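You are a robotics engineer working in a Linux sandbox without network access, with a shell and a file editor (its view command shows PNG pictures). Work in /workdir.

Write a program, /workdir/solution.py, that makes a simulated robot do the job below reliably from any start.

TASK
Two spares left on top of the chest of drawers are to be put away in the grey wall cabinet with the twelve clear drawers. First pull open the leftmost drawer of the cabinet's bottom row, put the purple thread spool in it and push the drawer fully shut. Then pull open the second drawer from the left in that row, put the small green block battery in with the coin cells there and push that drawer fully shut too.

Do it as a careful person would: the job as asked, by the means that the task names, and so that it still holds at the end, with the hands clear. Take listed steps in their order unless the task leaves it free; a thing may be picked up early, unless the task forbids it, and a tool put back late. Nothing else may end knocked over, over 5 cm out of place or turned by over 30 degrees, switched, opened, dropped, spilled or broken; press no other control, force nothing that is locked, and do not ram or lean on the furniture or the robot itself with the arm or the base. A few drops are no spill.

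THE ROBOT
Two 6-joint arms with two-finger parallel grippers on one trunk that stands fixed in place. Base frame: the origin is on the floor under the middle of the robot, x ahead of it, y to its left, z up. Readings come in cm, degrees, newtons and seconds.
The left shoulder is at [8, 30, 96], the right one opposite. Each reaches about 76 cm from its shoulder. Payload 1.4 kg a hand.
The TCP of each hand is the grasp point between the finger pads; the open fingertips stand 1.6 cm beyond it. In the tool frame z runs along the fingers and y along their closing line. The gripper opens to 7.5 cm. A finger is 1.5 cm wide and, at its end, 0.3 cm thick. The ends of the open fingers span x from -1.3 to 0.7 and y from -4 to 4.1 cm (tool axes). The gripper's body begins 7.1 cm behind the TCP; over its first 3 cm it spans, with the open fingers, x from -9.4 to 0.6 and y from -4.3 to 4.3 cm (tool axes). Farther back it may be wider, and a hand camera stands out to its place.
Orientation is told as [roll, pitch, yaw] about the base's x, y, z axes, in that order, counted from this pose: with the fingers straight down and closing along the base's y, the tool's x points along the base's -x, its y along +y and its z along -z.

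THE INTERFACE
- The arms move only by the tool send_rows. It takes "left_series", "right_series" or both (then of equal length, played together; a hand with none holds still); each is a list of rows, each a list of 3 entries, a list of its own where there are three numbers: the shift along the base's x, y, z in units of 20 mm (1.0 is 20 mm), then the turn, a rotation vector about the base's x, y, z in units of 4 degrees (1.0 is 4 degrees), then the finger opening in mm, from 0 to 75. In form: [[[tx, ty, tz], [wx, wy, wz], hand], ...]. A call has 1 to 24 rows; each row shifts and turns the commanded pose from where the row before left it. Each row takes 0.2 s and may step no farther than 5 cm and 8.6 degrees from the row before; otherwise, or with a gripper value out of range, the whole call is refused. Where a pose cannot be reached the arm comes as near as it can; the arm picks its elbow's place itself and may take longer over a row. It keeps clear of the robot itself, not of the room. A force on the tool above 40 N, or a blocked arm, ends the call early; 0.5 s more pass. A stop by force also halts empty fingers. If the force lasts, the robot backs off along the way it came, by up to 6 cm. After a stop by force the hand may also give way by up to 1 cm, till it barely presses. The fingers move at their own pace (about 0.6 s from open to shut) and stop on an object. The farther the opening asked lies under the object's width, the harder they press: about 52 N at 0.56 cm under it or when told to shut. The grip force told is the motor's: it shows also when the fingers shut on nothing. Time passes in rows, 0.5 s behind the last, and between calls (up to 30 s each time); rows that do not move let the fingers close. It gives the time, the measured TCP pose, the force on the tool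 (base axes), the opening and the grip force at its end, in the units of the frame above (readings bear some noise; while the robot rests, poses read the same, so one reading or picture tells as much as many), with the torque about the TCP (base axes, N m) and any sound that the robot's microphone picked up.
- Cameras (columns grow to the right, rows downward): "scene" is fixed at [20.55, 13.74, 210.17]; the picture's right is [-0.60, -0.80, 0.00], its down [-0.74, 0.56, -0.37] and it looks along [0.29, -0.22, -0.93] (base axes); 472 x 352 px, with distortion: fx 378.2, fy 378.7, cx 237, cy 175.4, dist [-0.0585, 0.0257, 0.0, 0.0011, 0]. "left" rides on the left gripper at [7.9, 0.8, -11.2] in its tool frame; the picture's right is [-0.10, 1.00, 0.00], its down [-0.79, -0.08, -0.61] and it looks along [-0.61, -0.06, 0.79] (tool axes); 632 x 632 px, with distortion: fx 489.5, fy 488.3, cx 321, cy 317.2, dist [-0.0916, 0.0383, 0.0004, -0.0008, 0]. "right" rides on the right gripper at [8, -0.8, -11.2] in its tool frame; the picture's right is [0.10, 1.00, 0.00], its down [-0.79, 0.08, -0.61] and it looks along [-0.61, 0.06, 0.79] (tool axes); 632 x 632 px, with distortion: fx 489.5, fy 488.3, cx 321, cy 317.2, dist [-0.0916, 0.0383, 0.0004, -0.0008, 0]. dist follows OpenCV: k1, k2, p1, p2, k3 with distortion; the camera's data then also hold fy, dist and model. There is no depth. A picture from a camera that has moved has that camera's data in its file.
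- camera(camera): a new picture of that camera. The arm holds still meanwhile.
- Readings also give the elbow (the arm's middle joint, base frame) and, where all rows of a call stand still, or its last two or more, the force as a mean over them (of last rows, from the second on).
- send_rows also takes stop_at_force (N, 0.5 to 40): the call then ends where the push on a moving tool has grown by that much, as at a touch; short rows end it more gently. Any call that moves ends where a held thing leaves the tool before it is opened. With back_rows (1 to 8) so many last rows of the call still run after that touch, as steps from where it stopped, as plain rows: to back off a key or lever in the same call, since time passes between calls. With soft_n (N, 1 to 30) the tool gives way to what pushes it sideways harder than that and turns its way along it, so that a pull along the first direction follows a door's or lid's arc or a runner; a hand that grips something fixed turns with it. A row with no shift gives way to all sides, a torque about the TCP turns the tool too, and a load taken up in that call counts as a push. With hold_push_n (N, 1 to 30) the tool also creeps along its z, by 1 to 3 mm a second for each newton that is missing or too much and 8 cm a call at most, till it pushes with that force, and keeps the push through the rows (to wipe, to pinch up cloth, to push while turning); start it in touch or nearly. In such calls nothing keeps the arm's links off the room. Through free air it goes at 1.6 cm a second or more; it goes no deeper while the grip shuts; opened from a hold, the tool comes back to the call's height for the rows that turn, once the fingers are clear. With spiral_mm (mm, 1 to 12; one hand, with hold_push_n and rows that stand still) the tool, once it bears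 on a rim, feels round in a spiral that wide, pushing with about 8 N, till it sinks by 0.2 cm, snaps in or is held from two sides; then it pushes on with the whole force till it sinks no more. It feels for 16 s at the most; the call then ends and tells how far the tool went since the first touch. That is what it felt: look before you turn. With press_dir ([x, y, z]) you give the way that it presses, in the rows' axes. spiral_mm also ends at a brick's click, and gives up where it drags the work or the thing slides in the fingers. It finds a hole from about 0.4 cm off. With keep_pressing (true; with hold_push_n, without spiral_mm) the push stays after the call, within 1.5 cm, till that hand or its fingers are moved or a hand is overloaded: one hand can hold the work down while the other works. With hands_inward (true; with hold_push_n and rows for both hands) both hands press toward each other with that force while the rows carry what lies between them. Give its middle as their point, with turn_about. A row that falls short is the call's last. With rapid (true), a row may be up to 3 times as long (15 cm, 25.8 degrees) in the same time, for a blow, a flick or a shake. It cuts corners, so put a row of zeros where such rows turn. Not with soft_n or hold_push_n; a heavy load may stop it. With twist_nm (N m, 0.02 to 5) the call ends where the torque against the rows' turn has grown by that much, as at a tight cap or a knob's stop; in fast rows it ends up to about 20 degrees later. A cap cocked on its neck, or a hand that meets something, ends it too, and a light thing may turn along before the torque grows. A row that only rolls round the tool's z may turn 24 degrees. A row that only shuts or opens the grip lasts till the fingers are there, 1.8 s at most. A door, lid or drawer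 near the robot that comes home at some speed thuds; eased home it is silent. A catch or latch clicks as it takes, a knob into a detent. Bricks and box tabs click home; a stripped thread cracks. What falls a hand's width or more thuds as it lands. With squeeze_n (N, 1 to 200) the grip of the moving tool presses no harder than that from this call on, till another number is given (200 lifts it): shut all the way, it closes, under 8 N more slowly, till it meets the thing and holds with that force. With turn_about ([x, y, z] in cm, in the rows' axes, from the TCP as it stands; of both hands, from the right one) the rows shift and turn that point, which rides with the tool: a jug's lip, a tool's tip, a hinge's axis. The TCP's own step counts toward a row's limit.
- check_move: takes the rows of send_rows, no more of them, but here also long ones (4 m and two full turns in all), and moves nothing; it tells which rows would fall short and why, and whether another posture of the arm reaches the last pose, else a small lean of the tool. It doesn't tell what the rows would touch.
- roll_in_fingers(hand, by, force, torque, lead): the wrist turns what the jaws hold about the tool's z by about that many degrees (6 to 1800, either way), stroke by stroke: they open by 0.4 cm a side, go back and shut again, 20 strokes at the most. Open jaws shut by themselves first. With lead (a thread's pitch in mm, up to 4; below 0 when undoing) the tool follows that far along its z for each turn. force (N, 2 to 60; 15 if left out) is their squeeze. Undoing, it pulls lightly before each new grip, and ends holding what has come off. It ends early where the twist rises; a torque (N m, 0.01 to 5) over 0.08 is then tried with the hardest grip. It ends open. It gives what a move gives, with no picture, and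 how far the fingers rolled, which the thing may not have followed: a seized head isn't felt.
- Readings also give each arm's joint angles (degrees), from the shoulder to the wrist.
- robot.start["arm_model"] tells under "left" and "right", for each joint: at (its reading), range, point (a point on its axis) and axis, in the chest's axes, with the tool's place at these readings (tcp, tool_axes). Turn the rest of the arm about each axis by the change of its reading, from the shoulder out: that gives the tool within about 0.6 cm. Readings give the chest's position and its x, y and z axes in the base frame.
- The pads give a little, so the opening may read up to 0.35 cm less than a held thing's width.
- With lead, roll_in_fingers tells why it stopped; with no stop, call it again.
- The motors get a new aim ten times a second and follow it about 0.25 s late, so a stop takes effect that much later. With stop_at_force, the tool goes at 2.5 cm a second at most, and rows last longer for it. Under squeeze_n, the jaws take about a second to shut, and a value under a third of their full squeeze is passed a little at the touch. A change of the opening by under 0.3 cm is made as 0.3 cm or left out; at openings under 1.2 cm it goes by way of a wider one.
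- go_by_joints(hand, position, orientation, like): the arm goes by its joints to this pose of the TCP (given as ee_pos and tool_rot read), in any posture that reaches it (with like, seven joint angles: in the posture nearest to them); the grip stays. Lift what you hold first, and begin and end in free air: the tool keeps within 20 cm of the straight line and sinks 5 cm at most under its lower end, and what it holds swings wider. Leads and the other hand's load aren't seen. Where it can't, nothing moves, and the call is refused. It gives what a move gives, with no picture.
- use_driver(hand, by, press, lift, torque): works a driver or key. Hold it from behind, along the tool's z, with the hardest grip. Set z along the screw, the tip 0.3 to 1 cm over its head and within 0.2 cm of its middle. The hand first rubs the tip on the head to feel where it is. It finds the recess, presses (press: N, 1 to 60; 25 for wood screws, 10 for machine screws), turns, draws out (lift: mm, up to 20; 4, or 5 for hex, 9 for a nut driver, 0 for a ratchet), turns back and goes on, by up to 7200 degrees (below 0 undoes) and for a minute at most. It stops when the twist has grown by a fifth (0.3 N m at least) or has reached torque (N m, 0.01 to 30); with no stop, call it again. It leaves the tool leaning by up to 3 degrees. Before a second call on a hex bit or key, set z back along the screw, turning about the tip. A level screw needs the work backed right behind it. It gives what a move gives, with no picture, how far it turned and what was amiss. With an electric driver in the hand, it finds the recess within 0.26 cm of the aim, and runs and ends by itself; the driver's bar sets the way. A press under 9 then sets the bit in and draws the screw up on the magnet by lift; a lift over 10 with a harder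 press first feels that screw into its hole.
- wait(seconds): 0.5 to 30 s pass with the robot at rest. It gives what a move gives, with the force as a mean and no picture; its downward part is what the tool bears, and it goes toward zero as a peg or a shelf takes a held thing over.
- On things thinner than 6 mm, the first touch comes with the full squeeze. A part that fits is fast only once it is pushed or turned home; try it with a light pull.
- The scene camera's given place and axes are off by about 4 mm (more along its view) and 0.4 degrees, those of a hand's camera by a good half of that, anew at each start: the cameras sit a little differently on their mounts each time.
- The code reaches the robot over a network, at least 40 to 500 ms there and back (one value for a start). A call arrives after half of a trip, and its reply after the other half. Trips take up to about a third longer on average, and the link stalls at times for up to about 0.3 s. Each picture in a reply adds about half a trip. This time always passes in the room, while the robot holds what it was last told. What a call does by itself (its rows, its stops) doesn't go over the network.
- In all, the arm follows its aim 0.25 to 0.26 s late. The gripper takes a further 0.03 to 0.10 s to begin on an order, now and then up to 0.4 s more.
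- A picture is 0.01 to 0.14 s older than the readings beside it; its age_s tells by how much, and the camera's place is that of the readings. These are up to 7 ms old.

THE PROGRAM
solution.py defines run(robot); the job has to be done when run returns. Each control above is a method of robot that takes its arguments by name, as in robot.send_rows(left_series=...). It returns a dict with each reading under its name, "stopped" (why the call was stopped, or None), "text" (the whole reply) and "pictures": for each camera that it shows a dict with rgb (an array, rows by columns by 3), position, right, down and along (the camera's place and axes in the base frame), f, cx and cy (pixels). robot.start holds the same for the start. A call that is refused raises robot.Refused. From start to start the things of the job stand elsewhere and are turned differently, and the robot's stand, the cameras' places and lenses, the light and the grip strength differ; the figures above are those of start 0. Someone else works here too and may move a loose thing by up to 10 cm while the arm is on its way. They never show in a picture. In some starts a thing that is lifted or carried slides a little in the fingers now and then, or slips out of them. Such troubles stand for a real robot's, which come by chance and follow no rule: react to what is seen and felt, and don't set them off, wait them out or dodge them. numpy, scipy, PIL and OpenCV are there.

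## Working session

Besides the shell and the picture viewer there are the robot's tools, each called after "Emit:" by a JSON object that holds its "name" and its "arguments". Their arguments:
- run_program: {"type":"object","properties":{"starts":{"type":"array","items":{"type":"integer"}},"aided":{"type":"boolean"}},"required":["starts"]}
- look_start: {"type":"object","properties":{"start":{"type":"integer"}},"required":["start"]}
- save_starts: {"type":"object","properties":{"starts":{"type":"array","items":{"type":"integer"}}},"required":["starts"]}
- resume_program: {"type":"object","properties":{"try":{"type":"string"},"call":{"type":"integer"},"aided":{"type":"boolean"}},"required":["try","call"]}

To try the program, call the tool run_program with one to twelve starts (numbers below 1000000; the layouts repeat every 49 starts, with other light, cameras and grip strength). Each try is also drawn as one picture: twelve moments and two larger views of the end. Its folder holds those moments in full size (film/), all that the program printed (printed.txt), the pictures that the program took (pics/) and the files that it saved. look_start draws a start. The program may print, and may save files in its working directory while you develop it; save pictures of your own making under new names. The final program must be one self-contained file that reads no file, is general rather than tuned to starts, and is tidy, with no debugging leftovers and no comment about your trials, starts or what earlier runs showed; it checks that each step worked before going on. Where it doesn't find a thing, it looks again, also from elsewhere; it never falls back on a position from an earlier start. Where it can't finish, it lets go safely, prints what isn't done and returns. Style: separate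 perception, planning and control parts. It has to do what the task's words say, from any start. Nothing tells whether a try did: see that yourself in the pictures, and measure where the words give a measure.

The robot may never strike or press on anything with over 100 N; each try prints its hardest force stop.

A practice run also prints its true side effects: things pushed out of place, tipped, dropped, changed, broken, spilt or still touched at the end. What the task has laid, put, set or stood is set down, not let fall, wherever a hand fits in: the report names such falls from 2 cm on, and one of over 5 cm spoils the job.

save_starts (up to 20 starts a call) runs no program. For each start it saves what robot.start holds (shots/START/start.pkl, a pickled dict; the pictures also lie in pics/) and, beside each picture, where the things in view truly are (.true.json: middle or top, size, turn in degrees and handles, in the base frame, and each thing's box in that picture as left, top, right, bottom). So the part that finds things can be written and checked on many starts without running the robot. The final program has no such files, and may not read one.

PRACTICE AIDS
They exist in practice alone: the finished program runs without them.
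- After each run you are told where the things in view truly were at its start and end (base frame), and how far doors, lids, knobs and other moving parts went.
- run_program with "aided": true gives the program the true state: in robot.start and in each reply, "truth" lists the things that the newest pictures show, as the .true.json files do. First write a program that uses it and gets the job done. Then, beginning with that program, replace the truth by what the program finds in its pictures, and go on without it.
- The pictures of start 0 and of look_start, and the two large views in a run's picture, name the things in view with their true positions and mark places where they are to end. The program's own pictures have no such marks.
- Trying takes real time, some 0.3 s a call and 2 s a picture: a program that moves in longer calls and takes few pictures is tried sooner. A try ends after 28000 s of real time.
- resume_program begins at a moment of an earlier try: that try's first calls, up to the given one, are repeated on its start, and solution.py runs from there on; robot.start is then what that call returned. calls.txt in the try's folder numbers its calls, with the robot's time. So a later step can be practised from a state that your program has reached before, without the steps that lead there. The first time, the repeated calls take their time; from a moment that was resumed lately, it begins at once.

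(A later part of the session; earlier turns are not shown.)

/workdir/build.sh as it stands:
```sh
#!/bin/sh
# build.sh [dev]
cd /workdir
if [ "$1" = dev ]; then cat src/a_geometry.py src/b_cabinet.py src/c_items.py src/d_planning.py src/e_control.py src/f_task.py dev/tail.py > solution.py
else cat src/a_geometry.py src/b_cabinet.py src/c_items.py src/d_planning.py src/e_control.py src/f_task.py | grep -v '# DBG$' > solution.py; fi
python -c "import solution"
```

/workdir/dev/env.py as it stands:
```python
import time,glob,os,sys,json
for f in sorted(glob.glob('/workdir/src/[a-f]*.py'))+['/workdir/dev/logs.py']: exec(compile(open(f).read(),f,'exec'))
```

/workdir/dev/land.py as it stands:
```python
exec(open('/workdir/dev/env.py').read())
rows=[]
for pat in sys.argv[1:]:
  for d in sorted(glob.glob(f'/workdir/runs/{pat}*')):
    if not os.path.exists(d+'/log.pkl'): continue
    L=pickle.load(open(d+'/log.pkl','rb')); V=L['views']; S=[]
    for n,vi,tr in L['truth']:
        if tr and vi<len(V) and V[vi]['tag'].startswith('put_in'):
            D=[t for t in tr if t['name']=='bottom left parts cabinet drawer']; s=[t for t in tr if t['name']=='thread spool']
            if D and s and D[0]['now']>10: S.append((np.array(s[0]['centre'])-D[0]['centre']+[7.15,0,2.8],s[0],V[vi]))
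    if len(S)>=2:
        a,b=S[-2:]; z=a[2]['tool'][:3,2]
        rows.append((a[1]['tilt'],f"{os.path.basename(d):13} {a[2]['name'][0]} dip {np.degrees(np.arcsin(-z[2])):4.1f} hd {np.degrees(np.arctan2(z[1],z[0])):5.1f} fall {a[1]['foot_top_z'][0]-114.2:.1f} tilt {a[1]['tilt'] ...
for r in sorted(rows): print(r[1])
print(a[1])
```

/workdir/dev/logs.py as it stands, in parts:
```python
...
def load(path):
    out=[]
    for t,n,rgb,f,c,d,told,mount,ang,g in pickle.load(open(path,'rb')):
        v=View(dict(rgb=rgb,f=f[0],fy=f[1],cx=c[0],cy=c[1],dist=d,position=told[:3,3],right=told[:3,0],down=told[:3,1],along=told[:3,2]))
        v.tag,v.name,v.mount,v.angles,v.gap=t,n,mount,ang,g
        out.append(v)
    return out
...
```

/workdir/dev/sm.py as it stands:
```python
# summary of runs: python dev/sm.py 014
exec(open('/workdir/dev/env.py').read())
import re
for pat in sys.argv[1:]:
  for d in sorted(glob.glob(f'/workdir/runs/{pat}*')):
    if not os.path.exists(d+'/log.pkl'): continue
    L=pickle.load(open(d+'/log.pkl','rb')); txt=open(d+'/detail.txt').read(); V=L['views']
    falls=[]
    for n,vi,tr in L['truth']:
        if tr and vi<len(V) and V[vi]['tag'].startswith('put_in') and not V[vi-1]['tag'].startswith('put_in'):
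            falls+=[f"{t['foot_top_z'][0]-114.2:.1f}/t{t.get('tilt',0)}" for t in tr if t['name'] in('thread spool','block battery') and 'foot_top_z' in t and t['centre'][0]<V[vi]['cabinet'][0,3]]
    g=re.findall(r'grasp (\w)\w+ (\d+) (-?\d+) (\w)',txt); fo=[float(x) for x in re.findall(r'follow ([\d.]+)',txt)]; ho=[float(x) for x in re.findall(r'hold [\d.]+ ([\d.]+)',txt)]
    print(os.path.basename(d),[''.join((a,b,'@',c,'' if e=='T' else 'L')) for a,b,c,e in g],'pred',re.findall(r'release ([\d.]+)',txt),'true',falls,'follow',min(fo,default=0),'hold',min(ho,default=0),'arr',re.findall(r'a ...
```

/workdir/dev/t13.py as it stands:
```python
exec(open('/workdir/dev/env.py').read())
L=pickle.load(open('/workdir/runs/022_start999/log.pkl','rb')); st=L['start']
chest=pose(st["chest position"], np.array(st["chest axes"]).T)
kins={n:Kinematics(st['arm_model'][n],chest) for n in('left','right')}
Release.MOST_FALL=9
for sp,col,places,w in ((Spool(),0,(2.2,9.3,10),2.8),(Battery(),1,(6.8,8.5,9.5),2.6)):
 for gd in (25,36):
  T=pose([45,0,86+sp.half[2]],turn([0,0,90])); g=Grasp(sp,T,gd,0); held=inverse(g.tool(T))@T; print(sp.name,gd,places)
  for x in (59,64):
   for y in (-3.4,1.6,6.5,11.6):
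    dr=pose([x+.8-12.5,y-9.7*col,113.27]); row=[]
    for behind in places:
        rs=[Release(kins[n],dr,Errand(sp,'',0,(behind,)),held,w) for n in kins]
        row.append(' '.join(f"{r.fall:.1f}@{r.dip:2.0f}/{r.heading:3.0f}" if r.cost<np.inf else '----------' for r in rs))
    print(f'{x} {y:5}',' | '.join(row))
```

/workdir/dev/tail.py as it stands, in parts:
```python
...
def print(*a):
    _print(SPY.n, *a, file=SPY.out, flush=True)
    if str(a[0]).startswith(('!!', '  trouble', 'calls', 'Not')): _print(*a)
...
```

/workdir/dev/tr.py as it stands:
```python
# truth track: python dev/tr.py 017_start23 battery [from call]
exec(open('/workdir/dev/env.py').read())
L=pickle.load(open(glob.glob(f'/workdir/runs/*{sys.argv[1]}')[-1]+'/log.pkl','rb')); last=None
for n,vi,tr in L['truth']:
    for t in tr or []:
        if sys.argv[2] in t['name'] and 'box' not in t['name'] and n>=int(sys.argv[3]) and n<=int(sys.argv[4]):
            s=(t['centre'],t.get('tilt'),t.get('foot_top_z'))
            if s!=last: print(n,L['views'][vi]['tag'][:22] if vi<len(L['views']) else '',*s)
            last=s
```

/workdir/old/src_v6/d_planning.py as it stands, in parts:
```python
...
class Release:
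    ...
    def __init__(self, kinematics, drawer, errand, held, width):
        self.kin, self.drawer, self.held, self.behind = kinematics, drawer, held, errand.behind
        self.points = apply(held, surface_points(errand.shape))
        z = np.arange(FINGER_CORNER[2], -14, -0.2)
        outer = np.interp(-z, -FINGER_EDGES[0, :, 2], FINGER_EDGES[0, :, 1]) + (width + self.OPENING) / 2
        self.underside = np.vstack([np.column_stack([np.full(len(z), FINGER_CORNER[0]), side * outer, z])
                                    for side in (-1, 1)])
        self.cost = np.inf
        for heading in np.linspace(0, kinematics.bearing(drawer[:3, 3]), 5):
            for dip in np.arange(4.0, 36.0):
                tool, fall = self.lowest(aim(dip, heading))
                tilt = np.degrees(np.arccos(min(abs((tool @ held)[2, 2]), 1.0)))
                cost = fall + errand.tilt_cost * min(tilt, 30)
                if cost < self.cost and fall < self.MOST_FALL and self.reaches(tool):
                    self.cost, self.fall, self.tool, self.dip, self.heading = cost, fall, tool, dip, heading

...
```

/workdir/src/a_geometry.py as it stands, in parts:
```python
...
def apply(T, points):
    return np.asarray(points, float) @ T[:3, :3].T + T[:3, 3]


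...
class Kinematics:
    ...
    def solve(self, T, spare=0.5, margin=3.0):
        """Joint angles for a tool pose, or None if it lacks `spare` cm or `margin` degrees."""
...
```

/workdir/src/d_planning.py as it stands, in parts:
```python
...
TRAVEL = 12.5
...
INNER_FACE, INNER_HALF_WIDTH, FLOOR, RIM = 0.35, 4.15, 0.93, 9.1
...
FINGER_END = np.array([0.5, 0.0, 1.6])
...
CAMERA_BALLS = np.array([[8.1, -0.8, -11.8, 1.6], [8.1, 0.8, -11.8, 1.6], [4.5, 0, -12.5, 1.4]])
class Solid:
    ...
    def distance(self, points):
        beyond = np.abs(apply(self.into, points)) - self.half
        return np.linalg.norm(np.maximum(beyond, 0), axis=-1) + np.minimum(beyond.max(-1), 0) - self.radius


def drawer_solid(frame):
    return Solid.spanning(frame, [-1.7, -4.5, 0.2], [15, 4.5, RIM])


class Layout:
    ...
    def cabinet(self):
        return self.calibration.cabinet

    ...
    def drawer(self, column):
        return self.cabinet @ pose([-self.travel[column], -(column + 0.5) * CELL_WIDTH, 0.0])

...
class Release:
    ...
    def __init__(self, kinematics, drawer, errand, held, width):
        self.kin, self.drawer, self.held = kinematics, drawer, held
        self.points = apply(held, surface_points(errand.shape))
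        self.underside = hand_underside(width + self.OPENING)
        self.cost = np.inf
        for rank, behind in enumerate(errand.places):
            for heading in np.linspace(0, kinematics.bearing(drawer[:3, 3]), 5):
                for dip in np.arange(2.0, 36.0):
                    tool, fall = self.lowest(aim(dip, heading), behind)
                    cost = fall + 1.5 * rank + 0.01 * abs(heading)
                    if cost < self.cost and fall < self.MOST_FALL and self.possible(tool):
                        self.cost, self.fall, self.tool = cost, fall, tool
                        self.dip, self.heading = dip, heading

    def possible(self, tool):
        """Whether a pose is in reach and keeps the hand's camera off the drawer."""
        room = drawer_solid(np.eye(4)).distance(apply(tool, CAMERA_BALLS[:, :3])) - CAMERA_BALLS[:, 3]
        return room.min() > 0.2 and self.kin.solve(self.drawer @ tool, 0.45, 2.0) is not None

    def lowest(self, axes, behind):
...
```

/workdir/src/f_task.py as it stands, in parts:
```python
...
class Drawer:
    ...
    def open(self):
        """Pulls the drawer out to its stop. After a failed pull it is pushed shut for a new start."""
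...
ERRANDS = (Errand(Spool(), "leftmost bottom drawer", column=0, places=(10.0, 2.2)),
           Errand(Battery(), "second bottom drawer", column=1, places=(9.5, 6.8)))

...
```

```bash
cd /workdir; python dev/disp.py 023; python dev/land.py 023 | head -6; python dev/sm.py 023; grep -h -A1 "release" runs/023*/detail.txt | cut -c1-120; sed -n 1,22p runs/023_start983/detail.txt | cut -c1-120;  python dev/tr.py 023_start983 spool 0 80
```

```text
023_start494    cap drop  0.1 (at 11.7 t90 ) shut  0.4 (at 11.8 t90 ) tilt 0      | cell drop  0.8 (at 11.3 t90 ) shut  0.6 (at 12.1 t90 ) tilt 0     
023_start983    cap drop  0.3 (at 10.2 t90 ) shut  0.4 (at 10.3 t90 ) tilt 0      | cell drop  2.9 (at  6.8 t90 ) shut  2.4 (at  7.4 t90 ) tilt 1     
023_start992    cap drop  0.0 (at 10.8 t0  ) shut  0.0 (at 11.1 t0  ) tilt 0      | cell drop  0.8 (at 11.3 t90 ) shut  0.6 (at 11.6 t90 ) tilt 0     
023_start993    cap drop  0.1 (at 11.3 t90 ) shut  0.3 (at 11.9 t90 ) tilt 0      | cell drop  2.7 (at  8.8 t90 ) shut  2.7 (at  8.9 t90 ) tilt 0     
023_start996    cap drop  0.1 (at 10.8 t90 ) shut  0.3 (at 10.8 t90 ) tilt 0      | cell drop  1.8 (at 10.2 t0  ) shut  1.6 (at 10.7 t0  ) tilt 0     
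023_start999    cap drop  0.0 (at 10.8 t0  ) shut  0.5 (at 11.3 t0  ) tilt 0      | cell drop  2.9 (at  9.5 t90 ) shut  2.8 (at 10.3 t90 ) tilt 0     
023_start996  l dip 11.1 hd   0.4 fall 2.9 tilt 18  at 9.3, 0.0 -> 10.8,-0.2 t90
023_start999  l dip 18.7 hd   2.2 fall 1.7 tilt 25  at 9.3, 0.1 -> 10.8, 0.1 t0
023_start983  l dip  3.4 hd  -1.3 fall 3.7 tilt 27  at 9.2, 0.2 -> 10.2,-2.0 t90
023_start992  l dip 14.6 hd   0.8 fall 1.9 tilt 28  at 9.3, 0.0 -> 10.8, 0.1 t0
023_start494  r dip 15.1 hd   0.8 fall 3.0 tilt 29  at 9.1,-0.1 -> 11.7,-0.5 t90
023_start993  r dip  6.7 hd   0.2 fall 3.8 tilt 29  at 9.4,-0.1 -> 11.3, 0.1 t90
023_start494 ['r44@56', 'r54@7'] pred ['2.99', '0.21'] true ['3.0/t29', '-28.2/t0', '0.5/t26'] follow 0.8 hold 0.79 arr ['295', '231'] shut ['-0.04 T', '0.04 T'] F 13
023_start983 ['l25@-9', 'l30@-17', 'r44@18'] pred ['4.16', '2.02'] true ['3.7/t27', '-28.2/t0', '1.7/t29'] follow 0.0 hold 0.82 arr ['356', '371'] shut ['0.2 T', '0.0 T'] F 14
023_start992 ['l44@3', 'l25@-37'] pred ['2.8', '4.12'] true ['1.9/t28', '-28.2/t0', '4.0/t19'] follow 0.85 hold 0.82 arr ['472', '232'] shut ['0.23 T', '0.03 T'] F 14
023_start993 ['r36@36', 'r44@-22'] pred ['3.8', '2.41'] true ['3.8/t29', '-28.2/t0', '2.4/t24'] follow 0.76 hold 0.82 arr ['299', '387'] shut ['0.07 T', '0.07 T'] F 15
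023_start996 ['l30@-8', 'r30@-6'] pred ['3.19', '3.2'] true ['2.9/t18', '-28.2/t0', '3.2/t24'] follow 0.75 hold 0.87 arr ['324', '534'] shut ['0.16 T', '0.01 T'] F 15
023_start999 ['l44@-11', 'l25@-8'] pred ['2.47', '3.75'] true ['1.7/t25', '-28.2/t0', '2.9/t18'] follow 0.82 hold 0.87 arr ['490', '601'] shut ['0.07 T', '0.22 T'] F 15
64   release 2.99 15.0 0
67   lack [ 0.25 -0.14 -0.37  0.09 -0.   -0.04] [-7.3 -6.1 -6.1]
--
120   release 0.21 28.0 0
124   lack [-0.11  0.29  0.02 -0.04 -0.07  0.1 ] [-3.7 -1.2 -2.8]
--
80   release 4.16 3.0 0
85   lack [-0.11 -0.38  0.04 -0.04  0.03  0.34] [-1.2  2.5 -1.6]
--
152   release 2.02 15.0 0
156   lack [ 0.34 -0.66  0.07  0.13  0.17  0.31] [4.1 3.9 0.7]
--
61   release 2.8 14.0 0
64   lack [-0.45 -0.56  0.12 -0.06  0.17  0.56] [ 2.2 -1.3  0.9]
--
119   release 4.12 6.0 -21
124   lack [-0.11 -0.14 -0.02 -0.19  0.02  0.21] [-6.5  4.6 -5.5]
--
62   release 3.8 7.0 0
67   lack [-0.13  0.31 -0.08 -0.07 -0.17 -0.19] [-5.5 -4.4 -5.1]
--
118   release 2.41 18.0 0
119   lack [-0.18 -0.23  0.21  0.07  0.09  0.06] [-4.8 -1.9 -4.9]
--
67   release 3.19 11.0 0
70   lack [-0.04 -0.06  0.13  0.07  0.02  0.05] [-0.9 -1.   0.6]
--
121   release 3.2 7.0 0
126   lack [-0.22  0.8  -0.19 -0.15 -0.26  0.05] [1.7 0.7 2. ]
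--
63   release 2.47 18.0 0
68   lack [-0.25 -0.71  0.16 -0.08  0.02  0.52] [-2.5  0.6 -3.9]
--
116   release 3.75 7.0 0
121   lack [-0.49 -0.35  0.37 -0.2   0.37  0.61] [-3.8  3.1 -5.8]
48 grasp left 25 -9 True 4.8 5.0
50   follow 0.0 [57.61  1.77 87.82]
52   trouble: the thread spool is not where it was seen
54 grasp left 30 -17 True 4.7 5.7
56   follow 0.81 [55.18 -6.56 88.21]
58   follow 0.88 [55.32 -6.28 88.24]
63   follow 0.9 [55.23 -6.23 88.25]
63   error [-0.13 -0.04  0.2 ]
67   follow 0.92 [55.24 -6.25 88.34]
67   error [-0.22  0.04 -0.27]
69   follow 0.91 [55.15 -6.4  88.3 ]
69   error [ 0.02 -0.15 -0.02]
72   hold 2.71 0.9 [ 2.12 -0.04  1.6 ] [-0.24 -0.03 -0.25  0.08 -0.04 -0.15]
77   hold 2.71 0.93 [ 1.96 -0.02  1.76] [-0.13 -0.05 -0.   -0.16  0.02  0.16]
80   hold 2.71 0.93 [ 1.95 -0.02  1.73] [ 0.27 -0.03  0.01 -0.01  0.   -0.03]
80   release 4.16 3.0 0
85   lack [-0.11 -0.38  0.04 -0.04  0.03  0.34] [-1.2  2.5 -1.6]
92   arrived 356
100   shut 0.2 True [-8.4  2.1 -0.3]
120 grasp right 44 18 True 2.2 6.7
122   follow 0.75 [49.56 -0.84 88.34]
124   follow 0.73 [49.91 -0.95 88.18]
4 find_bearings<survey<< [56.6, 2.9, 88.1] 0 [86.0, 90.3]
50 follow<close_in<fetch< [54.3, -5.3, 88.1] 0 [86.0, 90.3]
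72 check_hold<fetch<stow< [54.4, -5.3, 90.4] 0 [88.3, 92.6]
76 sight_cabinet<put_in<s [46.8, 1.5, 126.3] 29 [123.7, 128.9]
79 sight_cabinet<put_in<s [55.3, 1.7, 126.3] 27 [123.7, 128.9]
```

```bash
cd /workdir; cat > dev/cells.py <<'EOF'
exec(open('/workdir/dev/env.py').read())
for pat in sys.argv[1:]:
  for d in sorted(glob.glob(f'/workdir/runs/{pat}*')):
    if not os.path.exists(d+'/log.pkl'): continue
    L=pickle.load(open(d+'/log.pkl','rb')); V=L['views']; last=None; rel=None
    for n,vi,tr in L['truth']:
        D=[t for t in tr or [] if t['name']=='bottom second parts cabinet drawer']
        if not D: continue
        o=np.array(D[0]['centre'])-[7.15,0,2.8]
        f=lambda t:f"({t['centre'][0]-o[0]:4.1f},{t['centre'][1]-o[1]:4.1f} yaw {t['yaw']:4.0f} t{t['tilt']})"
        C=sorted([t for t in tr if t['name']=='new coin cell'],key=lambda t:t['centre'][0]); B=[t for t in tr if t['name']=='block battery']
        if len(C)==2: last=' '.join(map(f,C))+(' B'+f(B[0]) if B else '')
        if B and V[vi]['tag'].startswith('put_in') and not V[vi-1]['tag'].startswith('put_in'): rel=f(B[0])+f" fall {B[0]['foot_top_z'][0]-114.2:.1f}"
    print(os.path.basename(d)[4:].ljust(10),'rel',rel,'end',last)
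EOF
python dev/cells.py 023 022 021; sed -i 's/^print(a\[1\])//' dev/land.py
```

```text
start494   rel ( 8.0,-0.1 yaw    0 t26) fall 0.5 end ( 4.9,-0.3 yaw  -91 t0) ( 8.3,-0.2 yaw  -85 t0) B(12.1, 0.5 yaw -166 t90)
start983   rel ( 8.2,-0.3 yaw    1 t29) fall 1.7 end ( 2.8, 1.6 yaw  -49 t0) (10.2,-0.2 yaw  -62 t0) B( 7.4,-2.6 yaw  166 t90)
start992   rel ( 9.0, 0.4 yaw   69 t19) fall 4.0 end ( 4.8,-0.3 yaw  -90 t0) ( 7.9,-0.6 yaw  -65 t0) B(11.6, 0.2 yaw  112 t90)
start993   rel ( 8.4,-0.2 yaw  -90 t24) fall 2.4 end ( 4.5,-0.3 yaw  -90 t0) ( 8.2, 2.5 yaw  -44 t0) B( 9.0,-0.7 yaw   27 t90)
start996   rel ( 8.6, 0.0 yaw    0 t24) fall 3.2 end ( 4.9,-0.2 yaw  -90 t0) ( 8.2,-1.7 yaw  -65 t0) B(10.7, 0.6 yaw   57 t0)
start999   rel ( 9.1,-0.2 yaw  -90 t18) fall 2.9 end ( 5.0,-0.3 yaw  -91 t0) ( 8.7, 2.6 yaw -108 t0) B(10.3,-1.6 yaw   88 t90)
start983   rel ( 5.9,-0.3 yaw   90 t152) fall 2.1 end ( 4.6,-0.4 yaw  -90 t0) ( 7.0, 1.1 yaw  -44 t0) B( 9.5,-1.5 yaw  122 t90)
start992   rel ( 6.5, 0.2 yaw   58 t14) fall 3.6 end ( 6.6,-0.2 yaw  -76 t0) ( 9.1,-0.3 yaw  -58 t0) B( 2.8, 0.5 yaw  147 t90)
start993   rel ( 6.5,-0.4 yaw  -89 t3) fall 1.8 end ( 3.4, 1.0 yaw -125 t0) ( 8.7, 0.0 yaw  -53 t0) B( 4.3,-2.1 yaw  -64 t90)
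start995   rel ( 6.6,-0.1 yaw   90 t156) fall 3.9 end ( 3.7,-0.2 yaw  -90 t0) ( 8.5,-0.3 yaw  -66 t2) B(11.5,-0.2 yaw   94 t83)
start996   rel ( 6.4,-0.2 yaw    8 t11) fall 3.0 end ( 4.7,-0.2 yaw  -92 t0) ( 9.0, 2.8 yaw   37 t0) B(12.0, 1.2 yaw  -99 t97)
start999   rel ( 6.2, 0.0 yaw  -90 t13) fall 3.2 end ( 1.6,-1.2 yaw -108 t0) ( 9.4,-0.3 yaw  -60 t0) B( 4.2, 1.7 yaw -100 t90)
start490   rel ( 6.1,-0.3 yaw    7 t17) fall 2.4 end ( 3.7,-0.2 yaw  -94 t0) ( 9.3,-0.3 yaw  -61 t0) B( 3.7,-0.7 yaw  101 t90)
start492   rel ( 6.4,-0.4 yaw -174 t5) fall 2.1 end ( 5.1,-0.3 yaw  -90 t0) ( 8.6,-0.3 yaw  -59 t2) B(11.8, 0.5 yaw  -81 t97)
start494   rel ( 6.4, 0.0 yaw    6 t5) fall 0.7 end ( 4.9,-0.3 yaw  -90 t0) ( 9.1,-0.2 yaw  -60 t0) B( 6.8, 0.0 yaw    6 t0)
start497   rel ( 6.2,-0.1 yaw    6 t4) fall 2.0 end ( 4.0,-0.4 yaw  -91 t0) ( 9.0,-0.2 yaw  -60 t0) B( 3.9,-0.4 yaw  -62 t90)
start498   rel ( 6.5,-0.1 yaw  172 t17) fall 3.5 end ( 6.3,-0.1 yaw  -69 t0) (10.2,-0.2 yaw  -59 t0) B( 3.2, 0.0 yaw   -5 t98)
start501   rel ( 6.5, 0.1 yaw  173 t13) fall 3.2 end ( 7.4,-0.2 yaw  -90 t0) (10.0,-0.2 yaw  -59 t0) B( 5.6, 0.2 yaw   -9 t101)
```

```bash
cd /workdir && python - <<'EOF'
def sub(path, old, new):
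    s = open(path).read()
    assert s.count(old) == 1, (path, old, s.count(old))
    open(path, 'w').write(s.replace(old, new))
sub('src/d_planning.py','''                    cost = fall + 1.5 * rank + 0.01 * abs(heading)
''','''                    tilt = np.degrees(np.arccos(min(abs((tool @ held)[2, 2]), 1.0)))
                    cost = fall + 1.2 * rank + 0.01 * abs(heading) + 0.03 * min(tilt, 30)
''')
sub('src/d_planning.py','''        """Whether a pose is in reach and keeps the hand's camera off the drawer."""
        room = drawer_solid(np.eye(4)).distance(apply(tool, CAMERA_BALLS[:, :3])) - CAMERA_BALLS[:, 3]
        return room.min() > 0.2 and self.kin.solve(self.drawer @ tool, 0.45, 2.0) is not None
''','''        """Whether a pose is in reach, and keeps the hand's camera off the drawer and the spare
        and the fingers off the cabinet."""
        by_camera = drawer_solid(np.eye(4)).distance(apply(tool, CAMERA_BALLS[:, :3])) - CAMERA_BALLS[:, 3]
        x, _, z = apply(tool, np.vstack([self.points, FINGER_END - [1, 0, 0]])).T
        return (by_camera.min() > 0.2 and np.maximum(TRAVEL - x, RIM - z).min() > 0.7
                and self.kin.solve(self.drawer @ tool, 0.45, 2.0) is not None)
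''')
sub('src/f_task.py','places=(9.5, 6.8)','places=(11.3, 9.5, 6.8)')
EOF
sed -i 's/(2.2,9.3,10),2.8/(2.2,10),2.8/; s/(6.8,8.5,9.5),2.6/(9.5,11.0,11.3),2.6/' dev/t13.py; python dev/t13.py | sed -n '1,9p;19,36p'; ./build.sh dev
```

```text
thread spool 25 (2.2, 10)
59  -3.4 3.9@17/-10 3.7@22/  0 | 3.7@10/-10 3.0@15/  0
59   1.6 3.8@20/  0 3.8@16/  0 | 3.2@13/  0 3.5@ 9/  0
59   6.5 3.6@25/  0 4.1@13/ 10 | 2.8@18/  0 4.0@ 9/ 21
59  11.6 3.1@30/  0 4.2@11/ 23 | 2.4@23/  0 4.2@ 4/ 34
64  -3.4 4.1@11/ -9 3.8@16/  0 | 4.3@ 2/ -9 3.7@ 7/  0
64   1.6 3.9@14/  0 4.0@13/  9 | 3.8@ 8/ -8 4.1@ 4/  9
64   6.5 3.8@20/  0 4.1@11/ 19 | 3.3@11/  0 4.3@ 2/ 29
64  11.6 3.6@24/  0 4.3@ 4/ 21 | 3.0@15/  0 ----------
block battery 25 (9.5, 11.0, 11.3)
59  -3.4 4.3@ 3/-35 2.0@25/  0 | ---------- ---------- | ---------- ----------
59   1.6 3.9@ 8/-21 2.3@21/  0 | 4.1@ 7/-32 ---------- | 4.1@ 6/-32 ----------
59   6.5 3.6@11/-10 2.8@15/  0 | 3.8@11/-29 3.9@10/ 33 | 4.1@ 7/-29 4.2@ 5/ 33
59  11.6 2.9@14/  0 3.4@ 9/  0 | 4.0@ 9/-34 4.0@ 8/ 38 | 4.2@ 5/-34 4.3@ 3/ 38
64  -3.4 ---------- 2.6@17/  0 | ---------- ---------- | ---------- ----------
64   1.6 ---------- 3.0@13/  0 | ---------- ---------- | ---------- ----------
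64   6.5 4.1@ 5/-18 3.5@ 8/  0 | 4.2@ 4/-36 3.9@ 9/ 30 | 4.3@ 3/-36 4.1@ 6/ 30
64  11.6 3.7@ 7/  0 4.0@ 7/ 17 | 4.0@ 8/-31 4.2@ 5/ 35 | 4.1@ 6/-31 4.2@ 4/ 35
block battery 36 (9.5, 11.0, 11.3)
59  -3.4 4.5@ 3/-23 1.7@26/  0 | 4.6@ 2/-35 2.0@23/  0 | 4.6@ 2/-35 2.3@20/  0
59   1.6 4.0@ 9/-21 2.1@22/  0 | 4.3@ 4/-11 2.3@20/  0 | 4.2@ 8/-32 2.4@19/  0
59   6.5 3.6@12/-10 2.6@17/  0 | 3.8@10/-10 2.8@15/  0 | 3.9@ 6/  0 3.0@14/  0
59  11.6 2.8@15/  0 3.4@10/  0 | 3.1@13/  0 3.7@ 8/  0 | 3.1@13/  0 3.7@ 8/  0
64  -3.4 ---------- 2.4@19/  0 | ---------- 2.7@16/  0 | ---------- 2.7@16/  0
64   1.6 4.5@ 3/-30 2.8@15/  0 | ---------- 3.2@12/  0 | ---------- 3.2@12/  0
64   6.5 4.2@ 5/ -9 3.5@ 9/  0 | 4.4@ 5/-27 3.8@ 7/  0 | 4.4@ 5/-27 3.8@ 9/  8
64  11.6 3.7@ 8/  0 4.1@ 8/ 17 | 3.9@ 8/ -8 4.3@ 4/  9 | 4.0@ 5/  0 4.3@ 6/ 35
```

Emit:
{"name": "run_program", "arguments": {"starts": [1471,1475,1477,1478,1481,1487], "aided": true}}

```text
start 1471: the program ran to its end; ended at 227 s after 143 calls; force stops 0; side effects: none; picture: runs/024_start1471/film.png
truly, at the start (base frame, cm): bottom left parts cabinet drawer middle [72.3, 1.6, 117.0], slid to 0.0 (shut 0.0, open 12.5); thread spool middle [49.7, 21.8, 88.1], turned -178.0 degrees; bottom second parts cabinet drawer middle [72.3, -8.1, 117.0], slid to 0.0 (shut 0.0, open 12.5); block battery middle [43.2, -3.7, 88.4], turned 54.0 degrees; used battery box middle [49.1, -19.0, 90.0], turned -84.0 degrees; steel parts dish middle [57.1, -40.0, 88.1], turned -90.0 degrees; flux remover bottle middle [60.8, 12.0, 97.2], turned -70.0 degrees; flux remover bottle trigger middle [59.8, 14.9, 104.0], turned to -0.0 degrees (shut 0.0, open 20.0); top chest drawer middle [51.4, -13.0, 69.1], slid to 0.0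 (shut 0.0, open 34.3); measuring jug middle [63.0, 57.0, 82.2], turned 30.0 degrees; ultrasonic bath lid middle [19.8, 61.0, 85.1], turned to -0.0 degrees (shut 0.0, open 105.0); ultrasonic bath cord middle [33.7, 65.0, 76.6]; ultrasonic bath middle [18.0, 61.0, 79.8], turned -90.0 degrees; ultrasonic bath plug middle [45.0, 69.0, 79.7], turned -90.0 degrees; water bottle middle [65.8, -5.0, 96.6], turned -90.0 degrees
truly, at the end (base frame, cm): bottom left parts cabinet drawer middle [72.3, 1.6, 117.0], slid to -0.0 (shut 0.0, open 12.5); thread spool middle [75.8, 1.4, 115.6], turned -90.0 degrees; bottom second parts cabinet drawer middle [72.3, -8.1, 117.0], slid to -0.0 (shut 0.0, open 12.5); block battery middle [77.7, -8.2, 116.6], turned -8.0 degrees; used battery box middle [49.1, -19.0, 90.0], turned -84.0 degrees; flux remover bottle trigger middle [59.8, 14.9, 104.0], turned to -0.0 degrees (shut 0.0, open 20.0); steel parts dish middle [57.1, -40.0, 88.1], turned -90.0 degrees; ultrasonic bath lid middle [19.8, 61.0, 85.1], turned to -0.0 degrees (shut 0.0, open 105.0); flux remover bottle middle [60.8, 12.0, 97.2], turned -70.0 degrees; ultrasonic bath middle [18.0, 61.0, 79.8], turned -90.0 degrees; bottom right parts cabinet drawer middle [72.3, -27.5, 117.0], slid to 0.0 (shut 0.0, open 12.5)
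truly, parts that move: bottom left parts cabinet drawer slides from 0 (shut) to 125 (open) mm: 0 at the start, 0 to 124.8 on the way, -0 at the end; bottom second parts cabinet drawer slides from 0 (shut) to 125 (open) mm: 0 at the start, 0 to 124.8 on the way, -0 at the end; flux remover bottle trigger turns from 0 (shut) to 20 (open) degrees: -0 at the start, -0 to -0 on the way, -0 at the end; top chest drawer slides from 0 (shut) to 343 (open) mm: 0 at the start, 0 to 0 on the way, 0 at the end; ultrasonic bath lid turns from 0 (shut) to 105 (open) degrees: -0 at the start, -0 to -0 on the way, -0 at the end; bottom right parts cabinet drawer slides from 0 (shut) to 125 (open) mm: 0 at the start, 0 to 0 on the way, 0 at the end; bottom third parts cabinet drawer slides from 0 (shut) to 125 (open) mm: 0 at the start, 0 to 0 on the way, 0 at the end; middle left parts cabinet drawer slides from 0 (shut) to 125 (open) mm: 0 at the start, 0 to 0 on the way, 0 at the end
calls 143 robot time 227.1 cpu 15.9

start 1475: the program ran to its end; ended at 264 s after 141 calls; force stops 0; side effects: none; picture: runs/024_start1475/film.png
truly, at the start (base frame, cm): bottom left parts cabinet drawer middle [72.3, 6.5, 117.0], slid to 0.0 (shut 0.0, open 12.5); thread spool middle [41.3, 17.7, 88.1], turned 8.0 degrees; bottom second parts cabinet drawer middle [72.3, -3.2, 117.0], slid to 0.0 (shut 0.0, open 12.5); block battery middle [41.4, 3.2, 88.4], turned 152.0 degrees; used battery box middle [41.2, -14.0, 90.0], turned -84.0 degrees; steel parts dish middle [49.2, -35.0, 88.1], turned -90.0 degrees; flux remover bottle middle [60.8, 17.0, 97.2], turned -70.0 degrees; flux remover bottle trigger middle [59.8, 19.9, 104.0], turned to -0.0 degrees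 (shut 0.0, open 20.0); top chest drawer middle [51.4, -8.0, 69.1], slid to 0.0 (shut 0.0, open 34.3); measuring jug middle [63.0, 62.0, 82.2], turned 30.0 degrees; water bottle middle [65.8, 0.0, 96.6], turned -90.0 degrees; lid middle [65.8, 0.0, 107.0], turned -90.0 degrees
truly, at the end (base frame, cm): bottom left parts cabinet drawer middle [72.3, 6.5, 117.0], slid to -0.0 (shut 0.0, open 12.5); thread spool middle [75.2, 6.8, 115.6], turned 89.0 degrees; bottom second parts cabinet drawer middle [72.3, -3.2, 117.0], slid to -0.0 (shut 0.0, open 12.5); block battery middle [76.1, -2.0, 115.0], turned 11.0 degrees; bottom second parts cabinet drawer inside top [72.5, -3.2, 114.2], turned -90.0 degrees; used battery box middle [41.2, -14.0, 90.0], turned -84.0 degrees; steel parts dish middle [49.2, -35.0, 88.1], turned -90.0 degrees; flux remover bottle trigger middle [59.8, 19.9, 104.0], turned to -0.0 degrees (shut 0.0, open 20.0); flux remover bottle middle [60.8, 17.0, 97.2], turned -70.0 degrees
truly, parts that move: bottom left parts cabinet drawer slides from 0 (shut) to 125 (open) mm: 0 at the start, 0 to 124.8 on the way, -0 at the end; bottom second parts cabinet drawer slides from 0 (shut) to 125 (open) mm: 0 at the start, 0 to 124.8 on the way, -0 at the end; flux remover bottle trigger turns from 0 (shut) to 20 (open) degrees: -0 at the start, -0 to -0 on the way, -0 at the end; top chest drawer slides from 0 (shut) to 343 (open) mm: 0 at the start, 0 to 0 on the way, 0 at the end; bottom right parts cabinet drawer slides from 0 (shut) to 125 (open) mm: 0 at the start, 0 to 0 on the way, 0 at the end; middle left parts cabinet drawer slides from 0 (shut) to 125 (open) mm: 0 at the start, 0 to 0 on the way, 0 at the end; bottom third parts cabinet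 drawer slides from 0 (shut) to 125 (open) mm: 0 at the start, 0 to 0 on the way, 0 at the end; middle second parts cabinet drawer slides from 0 (shut) to 125 (open) mm: 0 at the start, 0 to 0 on the way, 0 at the end
calls 141 robot time 263.9 cpu 15.8

start 1477: the program ran to its end; ended at 252 s after 136 calls; force stops 0; side effects: none; picture: runs/024_start1477/film.png
truly, at the start (base frame, cm): bottom left parts cabinet drawer middle [72.3, 1.6, 117.0], slid to 0.0 (shut 0.0, open 12.5); thread spool middle [45.4, 15.6, 88.1], turned 29.0 degrees; bottom second parts cabinet drawer middle [72.3, -8.1, 117.0], slid to 0.0 (shut 0.0, open 12.5); block battery middle [47.6, -1.2, 88.4], turned -2.0 degrees; steel parts dish middle [48.9, -39.8, 88.1], turned -96.0 degrees; used battery box middle [40.7, -19.0, 90.0], turned -84.0 degrees; flux remover bottle middle [60.8, 12.0, 97.2], turned -70.0 degrees; flux remover bottle trigger middle [59.8, 14.9, 104.0], turned to -0.0 degrees (shut 0.0, open 20.0); measuring jug middle [63.0, 57.0, 82.2], turned 30.0 degrees; top chest drawer middle [51.4, -13.0, 69.1], slid to 0.0 (shut 0.0, open 34.3); water bottle middle [65.8, -5.0, 96.6], turned -90.0 degrees
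truly, at the end (base frame, cm): bottom left parts cabinet drawer middle [72.3, 1.6, 117.0], slid to -0.0 (shut 0.0, open 12.5); thread spool middle [77.2, 2.7, 115.6], turned 93.0 degrees; bottom left parts cabinet drawer inside top [72.5, 1.6, 114.2], turned -90.0 degrees; bottom second parts cabinet drawer middle [72.3, -8.1, 117.0], slid to -0.0 (shut 0.0, open 12.5); block battery middle [76.8, -9.0, 115.0], turned 15.0 degrees; used battery box middle [40.7, -19.0, 90.0], turned -84.0 degrees; steel parts dish middle [48.9, -39.8, 88.1], turned -96.0 degrees; flux remover bottle trigger middle [59.8, 14.9, 104.0], turned to -0.0 degrees (shut 0.0, open 20.0); flux remover bottle middle [60.8, 12.0, 97.2], turned -70.0 degrees
truly, parts that move: bottom left parts cabinet drawer slides from 0 (shut) to 125 (open) mm: 0 at the start, 0 to 124.8 on the way, -0 at the end; bottom second parts cabinet drawer slides from 0 (shut) to 125 (open) mm: 0 at the start, 0 to 124.8 on the way, -0 at the end; flux remover bottle trigger turns from 0 (shut) to 20 (open) degrees: -0 at the start, -0 to -0 on the way, -0 at the end; top chest drawer slides from 0 (shut) to 343 (open) mm: 0 at the start, 0 to 0 on the way, 0 at the end; bottom right parts cabinet drawer slides from 0 (shut) to 125 (open) mm: 0 at the start, 0 to 0 on the way, 0 at the end; bottom third parts cabinet drawer slides from 0 (shut) to 125 (open) mm: 0 at the start, 0 to 0 on the way, 0 at the end; middle left parts cabinet drawer slides from 0 (shut) to 125 (open) mm: 0 at the start, 0 to 0 on the way, 0 at the end; middle second parts cabinet drawer slides from 0 (shut) to 125 (open) mm: 0 at the start, 0 to 0 on the way, 0 at the end
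calls 136 robot time 252.3 cpu 15.6

start 1478: the program ran to its end; ended at 220 s after 135 calls; force stops 0; side effects: none; picture: runs/024_start1478/film.png
truly, at the start (base frame, cm): bottom left parts cabinet drawer middle [72.3, 11.6, 117.0], slid to 0.0 (shut 0.0, open 12.5); thread spool middle [52.7, 27.3, 88.1], turned -151.0 degrees; bottom second parts cabinet drawer middle [72.3, 1.9, 117.0], slid to 0.0 (shut 0.0, open 12.5); block battery middle [38.9, 8.7, 88.4], turned 141.0 degrees; steel parts dish middle [53.8, -33.6, 88.1], turned -90.0 degrees; used battery box middle [45.8, -12.6, 90.0], turned -84.0 degrees; flux remover bottle middle [60.8, 22.0, 97.2], turned -70.0 degrees; flux remover bottle trigger middle [59.8, 24.9, 104.0], turned to -0.0 degrees (shut 0.0, open 20.0); top chest drawer middle [51.4, -3.0, 69.1], slid to 0.0 (shut 0.0, open 34.3); water bottle middle [65.8, 5.0, 96.6], turned -90.0 degrees; lid middle [65.8, 5.0, 107.0], turned -90.0 degrees; bottom right parts cabinet drawer middle [72.3, -17.5, 117.0], slid to 0.0 (shut 0.0, open 12.5)
truly, at the end (base frame, cm): bottom left parts cabinet drawer middle [72.3, 11.6, 117.0], slid to -0.0 (shut 0.0, open 12.5); thread spool middle [77.3, 12.0, 116.6], turned -140.0 degrees; bottom second parts cabinet drawer middle [72.3, 1.9, 117.0], slid to 0.02 (shut 0.0, open 12.5); block battery middle [76.1, 0.6, 115.0], turned 178.0 degrees; used battery box middle [45.8, -12.6, 90.0], turned -84.0 degrees; steel parts dish middle [53.8, -33.6, 88.1], turned -90.0 degrees; flux remover bottle trigger middle [59.8, 24.9, 104.0], turned to -0.0 degrees (shut 0.0, open 20.0); flux remover bottle middle [60.8, 22.0, 97.2], turned -70.0 degrees
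truly, parts that move: bottom left parts cabinet drawer slides from 0 (shut) to 125 (open) mm: 0 at the start, 0 to 124.8 on the way, -0 at the end; bottom second parts cabinet drawer slides from 0 (shut) to 125 (open) mm: 0 at the start, 0 to 124.8 on the way, 0.2 at the end; flux remover bottle trigger turns from 0 (shut) to 20 (open) degrees: -0 at the start, -0 to -0 on the way, -0 at the end; top chest drawer slides from 0 (shut) to 343 (open) mm: 0 at the start, 0 to 0 on the way, 0 at the end; bottom right parts cabinet drawer slides from 0 (shut) to 125 (open) mm: 0 at the start, 0 to 0 on the way, 0 at the end; bottom third parts cabinet drawer slides from 0 (shut) to 125 (open) mm: 0 at the start, 0 to 0 on the way, 0 at the end; middle right parts cabinet drawer slides from 0 (shut) to 125 (open) mm: 0 at the start, 0 to 0 on the way, 0 at the end; middle left parts cabinet drawer slides from 0 (shut) to 125 (open) mm: 0 at the start, 0 to 0 on the way, 0 at the end
calls 135 robot time 219.5 cpu 16.5

start 1481: the program ran to its end; ended at 215 s after 134 calls; force stops 0; side effects: none; picture: runs/024_start1481/film.png
truly, at the start (base frame, cm): bottom left parts cabinet drawer middle [72.3, 11.6, 117.0], slid to 0.0 (shut 0.0, open 12.5); thread spool middle [50.0, 8.9, 88.1], turned 11.0 degrees; bottom second parts cabinet drawer middle [72.3, 1.9, 117.0], slid to 0.0 (shut 0.0, open 12.5); block battery middle [39.6, 3.7, 88.4], turned 105.0 degrees; steel parts dish middle [50.2, -30.1, 88.1], turned -86.0 degrees; used battery box middle [42.1, -9.0, 90.0], turned -84.0 degrees; flux remover bottle middle [60.8, 22.0, 97.2], turned -70.0 degrees; flux remover bottle trigger middle [59.8, 24.9, 104.0], turned to -0.0 degrees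 (shut 0.0, open 20.0); top chest drawer middle [51.4, -3.0, 69.1], slid to 0.0 (shut 0.0, open 34.3); water bottle middle [65.8, 5.0, 96.6], turned -90.0 degrees; lid middle [65.8, 5.0, 107.0], turned -90.0 degrees
truly, at the end (base frame, cm): bottom left parts cabinet drawer middle [72.3, 11.6, 117.0], slid to -0.0 (shut 0.0, open 12.5); thread spool middle [76.3, 11.9, 115.6], turned 90.0 degrees; bottom second parts cabinet drawer middle [72.3, 1.9, 117.0], slid to -0.0 (shut 0.0, open 12.5); block battery middle [77.7, 3.4, 115.0], turned -173.0 degrees; bottom second parts cabinet drawer inside top [72.5, 1.9, 114.2], turned -90.0 degrees; steel parts dish middle [50.2, -30.1, 88.1], turned -86.0 degrees; flux remover bottle trigger middle [59.8, 24.9, 104.0], turned to -0.0 degrees (shut 0.0, open 20.0); used battery box middle [42.1, -9.0, 90.0], turned -84.0 degrees; flux remover bottle middle [60.8, 22.0, 97.2], turned -70.0 degrees
truly, parts that move: bottom left parts cabinet drawer slides from 0 (shut) to 125 (open) mm: 0 at the start, 0 to 124.8 on the way, -0 at the end; bottom second parts cabinet drawer slides from 0 (shut) to 125 (open) mm: 0 at the start, 0 to 124.8 on the way, -0 at the end; flux remover bottle trigger turns from 0 (shut) to 20 (open) degrees: -0 at the start, -0 to -0 on the way, -0 at the end; top chest drawer slides from 0 (shut) to 343 (open) mm: 0 at the start, 0 to 0 on the way, 0 at the end; bottom right parts cabinet drawer slides from 0 (shut) to 125 (open) mm: 0 at the start, 0 to 0 on the way, 0 at the end; bottom third parts cabinet drawer slides from 0 (shut) to 125 (open) mm: 0 at the start, 0 to 0 on the way, 0 at the end; middle right parts cabinet drawer slides from 0 (shut) to 125 (open) mm: 0 at the start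, 0 to 0 on the way, 0 at the end; middle left parts cabinet drawer slides from 0 (shut) to 125 (open) mm: 0 at the start, 0 to 0 on the way, 0 at the end
calls 134 robot time 215.2 cpu 15.9

start 1487: the program ran to its end; ended at 237 s after 155 calls; force stops 0; side effects: none; picture: runs/024_start1487/film.png
truly, at the start (base frame, cm): bottom left parts cabinet drawer middle [72.3, 1.6, 117.0], slid to 0.0 (shut 0.0, open 12.5); thread spool middle [42.1, 14.0, 88.1], turned 160.0 degrees; bottom second parts cabinet drawer middle [72.3, -8.1, 117.0], slid to 0.0 (shut 0.0, open 12.5); block battery middle [46.6, -6.4, 88.4], turned 175.0 degrees; used battery box middle [49.3, -19.0, 90.0], turned -84.0 degrees; steel parts dish middle [57.3, -40.0, 88.1], turned -90.0 degrees; flux remover bottle middle [60.8, 12.0, 97.2], turned -70.0 degrees; flux remover bottle trigger middle [59.8, 14.9, 104.0], turned to -0.0 degrees (shut 0.0, open 20.0); top chest drawer middle [51.4, -13.0, 69.1], slid to 0.0 (shut 0.0, open 34.3); measuring jug middle [63.0, 57.0, 82.2], turned 30.0 degrees; ultrasonic bath lid middle [19.8, 61.0, 85.1], turned to -0.0 degrees (shut 0.0, open 105.0); ultrasonic bath cord middle [33.7, 65.0, 76.6]; ultrasonic bath middle [18.0, 61.0, 79.8], turned -90.0 degrees; water bottle middle [65.8, -5.0, 96.6], turned -90.0 degrees
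truly, at the end (base frame, cm): bottom left parts cabinet drawer middle [72.3, 1.6, 117.0], slid to -0.0 (shut 0.0, open 12.5); thread spool middle [75.9, -1.0, 115.6], turned -91.0 degrees; bottom left parts cabinet drawer inside top [72.5, 1.6, 114.2], turned -90.0 degrees; bottom second parts cabinet drawer middle [72.3, -8.1, 117.0], slid to -0.0 (shut 0.0, open 12.5); block battery middle [77.8, -8.4, 115.0], turned -176.0 degrees; bottom second parts cabinet drawer inside top [72.5, -8.1, 114.2], turned -90.0 degrees; used battery box middle [49.3, -19.0, 90.0], turned -84.0 degrees; flux remover bottle trigger middle [59.8, 14.9, 104.0], turned to -0.0 degrees (shut 0.0, open 20.0); ultrasonic bath lid middle [19.8, 61.0, 85.1], turned to -0.0 degrees (shut 0.0, open 105.0); steel parts dish middle [57.3, -40.0, 88.1], turned -90.0 degrees; ultrasonic bath middle [18.0, 61.0, 79.8], turned -90.0 degrees; flux remover bottle middle [60.8, 12.0, 97.2], turned -70.0 degrees
truly, parts that move: bottom left parts cabinet drawer slides from 0 (shut) to 125 (open) mm: 0 at the start, 0 to 124.8 on the way, -0 at the end; bottom second parts cabinet drawer slides from 0 (shut) to 125 (open) mm: 0 at the start, 0 to 124.8 on the way, -0 at the end; flux remover bottle trigger turns from 0 (shut) to 20 (open) degrees: -0 at the start, -0 to -0 on the way, -0 at the end; top chest drawer slides from 0 (shut) to 343 (open) mm: 0 at the start, 0 to 0 on the way, 0 at the end; ultrasonic bath lid turns from 0 (shut) to 105 (open) degrees: -0 at the start, -0 to -0 on the way, -0 at the end; bottom right parts cabinet drawer slides from 0 (shut) to 125 (open) mm: 0 at the start, 0 to 0 on the way, 0 at the end; middle left parts cabinet drawer slides from 0 (shut) to 125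 (open) mm: 0 at the start, 0 to 0 on the way, 0 at the end; middle second parts cabinet drawer slides from 0 (shut) to 125 (open) mm: 0 at the start, 0 to 0 on the way, 0 at the end
calls 155 robot time 237.3 cpu 16.5
```

```bash
cd /workdir && python dev/disp.py 024; python dev/cells.py 024; python dev/land.py 024; python dev/sm.py 024; grep -h -A1 "release" runs/024*/detail.txt | grep -v '^--' | paste - - | cut -c1-140
```

```text
024_start1471   cap drop  0.4 (at 10.0 t90 ) shut  0.5 (at 10.7 t90 ) tilt 0      | cell drop  0.0 (at 12.1 t0  ) shut  0.6 (at 12.6 t0  ) tilt 0     
024_start1475   cap drop  0.8 (at  9.8 t90 ) shut  0.5 (at 10.1 t90 ) tilt 0      | cell drop  0.8 (at  9.0 t90 ) shut  0.9 (at 10.9 t90 ) tilt 0     
024_start1477   cap drop  0.1 (at 11.3 t90 ) shut  0.2 (at 12.1 t90 ) tilt 0      | cell drop  1.2 (at 11.2 t90 ) shut  0.6 (at 11.7 t90 ) tilt 0     
024_start1478   cap drop  0.1 (at 12.0 t45 ) shut  0.4 (at 12.2 t44 ) tilt 0      | cell drop  1.6 (at 10.2 t90 ) shut  0.9 (at 10.9 t90 ) tilt 0     
024_start1481   cap drop  0.1 (at 10.5 t90 ) shut  0.7 (at 11.2 t90 ) tilt 0      | cell drop  0.1 (at 12.3 t90 ) shut  0.6 (at 12.6 t90 ) tilt 0     
024_start1487   cap drop  0.2 (at 10.2 t90 ) shut  0.6 (at 10.8 t90 ) tilt 0      | cell drop  0.1 (at 11.7 t31 ) shut  0.2 (at 12.7 t90 ) tilt 0     
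start1471  rel (10.1, 0.0 yaw    1 t29) fall 1.7 end ( 5.0,-0.3 yaw  -91 t0) ( 9.1,-0.2 yaw  -59 t0) B(12.6,-0.1 yaw   -8 t0)
start1475  rel ( 9.9,-0.2 yaw   99 t38) fall 4.7 end ( 4.8,-0.2 yaw  -90 t0) ( 8.0, 0.6 yaw -102 t0) B(11.0, 1.2 yaw   11 t90)
start1477  rel (10.4, 0.0 yaw    1 t22) fall 1.7 end ( 4.9,-0.3 yaw  -91 t0) ( 7.8,-0.2 yaw  -47 t0) B(11.7,-0.9 yaw   15 t90)
start1478  rel (10.4, 0.4 yaw  148 t22) fall 4.1 end ( 4.5,-0.3 yaw  -91 t0) ( 7.6,-0.2 yaw  -58 t0) B(10.9,-1.3 yaw  178 t90)
start1481  rel (10.9, 0.4 yaw  149 t28) fall 3.7 end ( 4.9,-0.3 yaw  -90 t0) ( 9.0,-0.2 yaw  -59 t0) B(12.6, 1.5 yaw -173 t90)
start1487  rel (10.6,-0.5 yaw -179 t23) fall 2.1 end ( 4.6,-0.3 yaw  -90 t0) ( 8.7,-0.2 yaw  -60 t0) B(12.7,-0.3 yaw -176 t90)
024_start1481 l dip 14.4 hd   0.9 fall 2.7 tilt 15  at 9.6, 0.2 -> 10.5, 0.3 t90
024_start1475 l dip  8.4 hd  -0.1 fall 4.0 tilt 16  at 9.4, 0.3 ->  9.8, 0.3 t90
024_start1487 l dip  7.8 hd -16.4 fall 3.7 tilt 17  at 9.7, 0.3 -> 10.2,-2.7 t90
024_start1471 l dip  5.6 hd  -0.4 fall 4.4 tilt 19  at 9.0, 0.2 -> 10.0,-0.3 t90
024_start1477 l dip  5.9 hd  -8.9 fall 3.5 tilt 19  at 9.6, 0.2 -> 11.3, 1.1 t90
024_start1478 l dip 10.7 hd  -1.1 fall 2.9 tilt 19  at 9.5, 0.2 -> 12.0, 0.4 t45
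024_start1471 ['l25@-11', 'r44@52'] pred ['4.2', '2.31'] true ['4.4/t19', '-28.2/t0', '1.7/t29'] follow 0.83 hold 0.89 arr ['363', '364'] shut ['0.21 T', '0.04 T'] F 14
024_start1475 ['l25@-19', 'r44@49'] pred ['3.5', '4.21'] true ['4.0/t16', '-28.2/t0', '4.7/t38'] follow 0.71 hold 0.78 arr ['324', '560'] shut ['0.39 T', '0.33 T'] F 14
024_start1477 ['l25@-21', 'r36@0'] pred ['3.98', '2.36'] true ['3.5/t19', '-28.2/t0', '1.7/t22'] follow 0.73 hold 0.86 arr ['281', '383'] shut ['0.19 T', '0.17 T'] F 17
024_start1478 ['l30@-5', 'l25@-43'] pred ['3.03', '3.98'] true ['2.9/t19', '-28.2/t0', '4.1/t22'] follow 0.76 hold 0.87 arr ['442', '404'] shut ['0.16 T', '0.13 T'] F 14
024_start1481 ['l30@-25', 'l36@-73'] pred ['3.04', '3.9'] true ['2.7/t15', '-28.2/t0', '3.7/t28'] follow 0.57 hold 0.64 arr ['314', '313'] shut ['0.07 T', '0.18 T'] F 14
024_start1487 ['l25@-25', 'r36@-2'] pred ['3.96', '2.44'] true ['3.7/t17', '-28.2/t0', '2.1/t23'] follow 0.8 hold 0.8 arr ['316', '390'] shut ['0.26 T', '0.02 T'] F 14
71   release 4.2 6.0 0	76   lack [ 0.34  0.36 -0.02  0.23 -0.25 -0.51] [-2.2  1.6 -2.6]
125   release 2.31 14.0 0	128   lack [ 0.1  -0.76 -0.02 -0.06 -0.06  0.47] [-0.3 -0.7 -1.5]
62   release 3.5 9.0 0	65   lack [ 0.34  0.63 -0.35  0.05 -0.26 -0.66] [-6.   4.  -5.1]
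121   release 4.21 6.0 0	126   lack [-0.65  0.37 -0.57  0.26 -0.13 -0.65] [8.  5.  6.1]
64   release 3.98 6.0 -8	67   lack [ 0.2   0.11 -0.17 -0.04  0.14  0.12] [10.  -4.9  5.5]
116   release 2.36 13.0 0	121   lack [ 0.36 -0.58 -0.08 -0.11 -0.2   0.56] [4.6 2.3 2.6]
61   release 3.03 11.0 0	66   lack [ 0.01  0.25 -0.22 -0.04  0.09 -0.21] [ 5.4 -1.8  4. ]
115   release 3.98 3.0 -31	119   lack [ 0.06  0.12  0.07 -0.07 -0.04 -0.17] [-2.6  1.7 -1.2]
62   release 3.04 14.0 0	65   lack [-0.09 -0.4  -0.39 -0.14 -0.14  0.12] [-1.1 -0.4  0. ]
114   release 3.9 8.0 -30	119   lack [ 0.18  0.3   0.02 -0.3   0.33  0.25] [ 9.3 -4.1  6.1]
69   release 3.96 8.0 -16	74   lack [ 0.22  0.16 -0.16 -0.21 -0.08  0.15] [-1.8  0.7 -0.8]
135   release 2.44 13.0 0	140   lack [ 0.48 -0.54 -0.06  0.04  0.    0.21] [-1.7 -0.6 -4.7]
```

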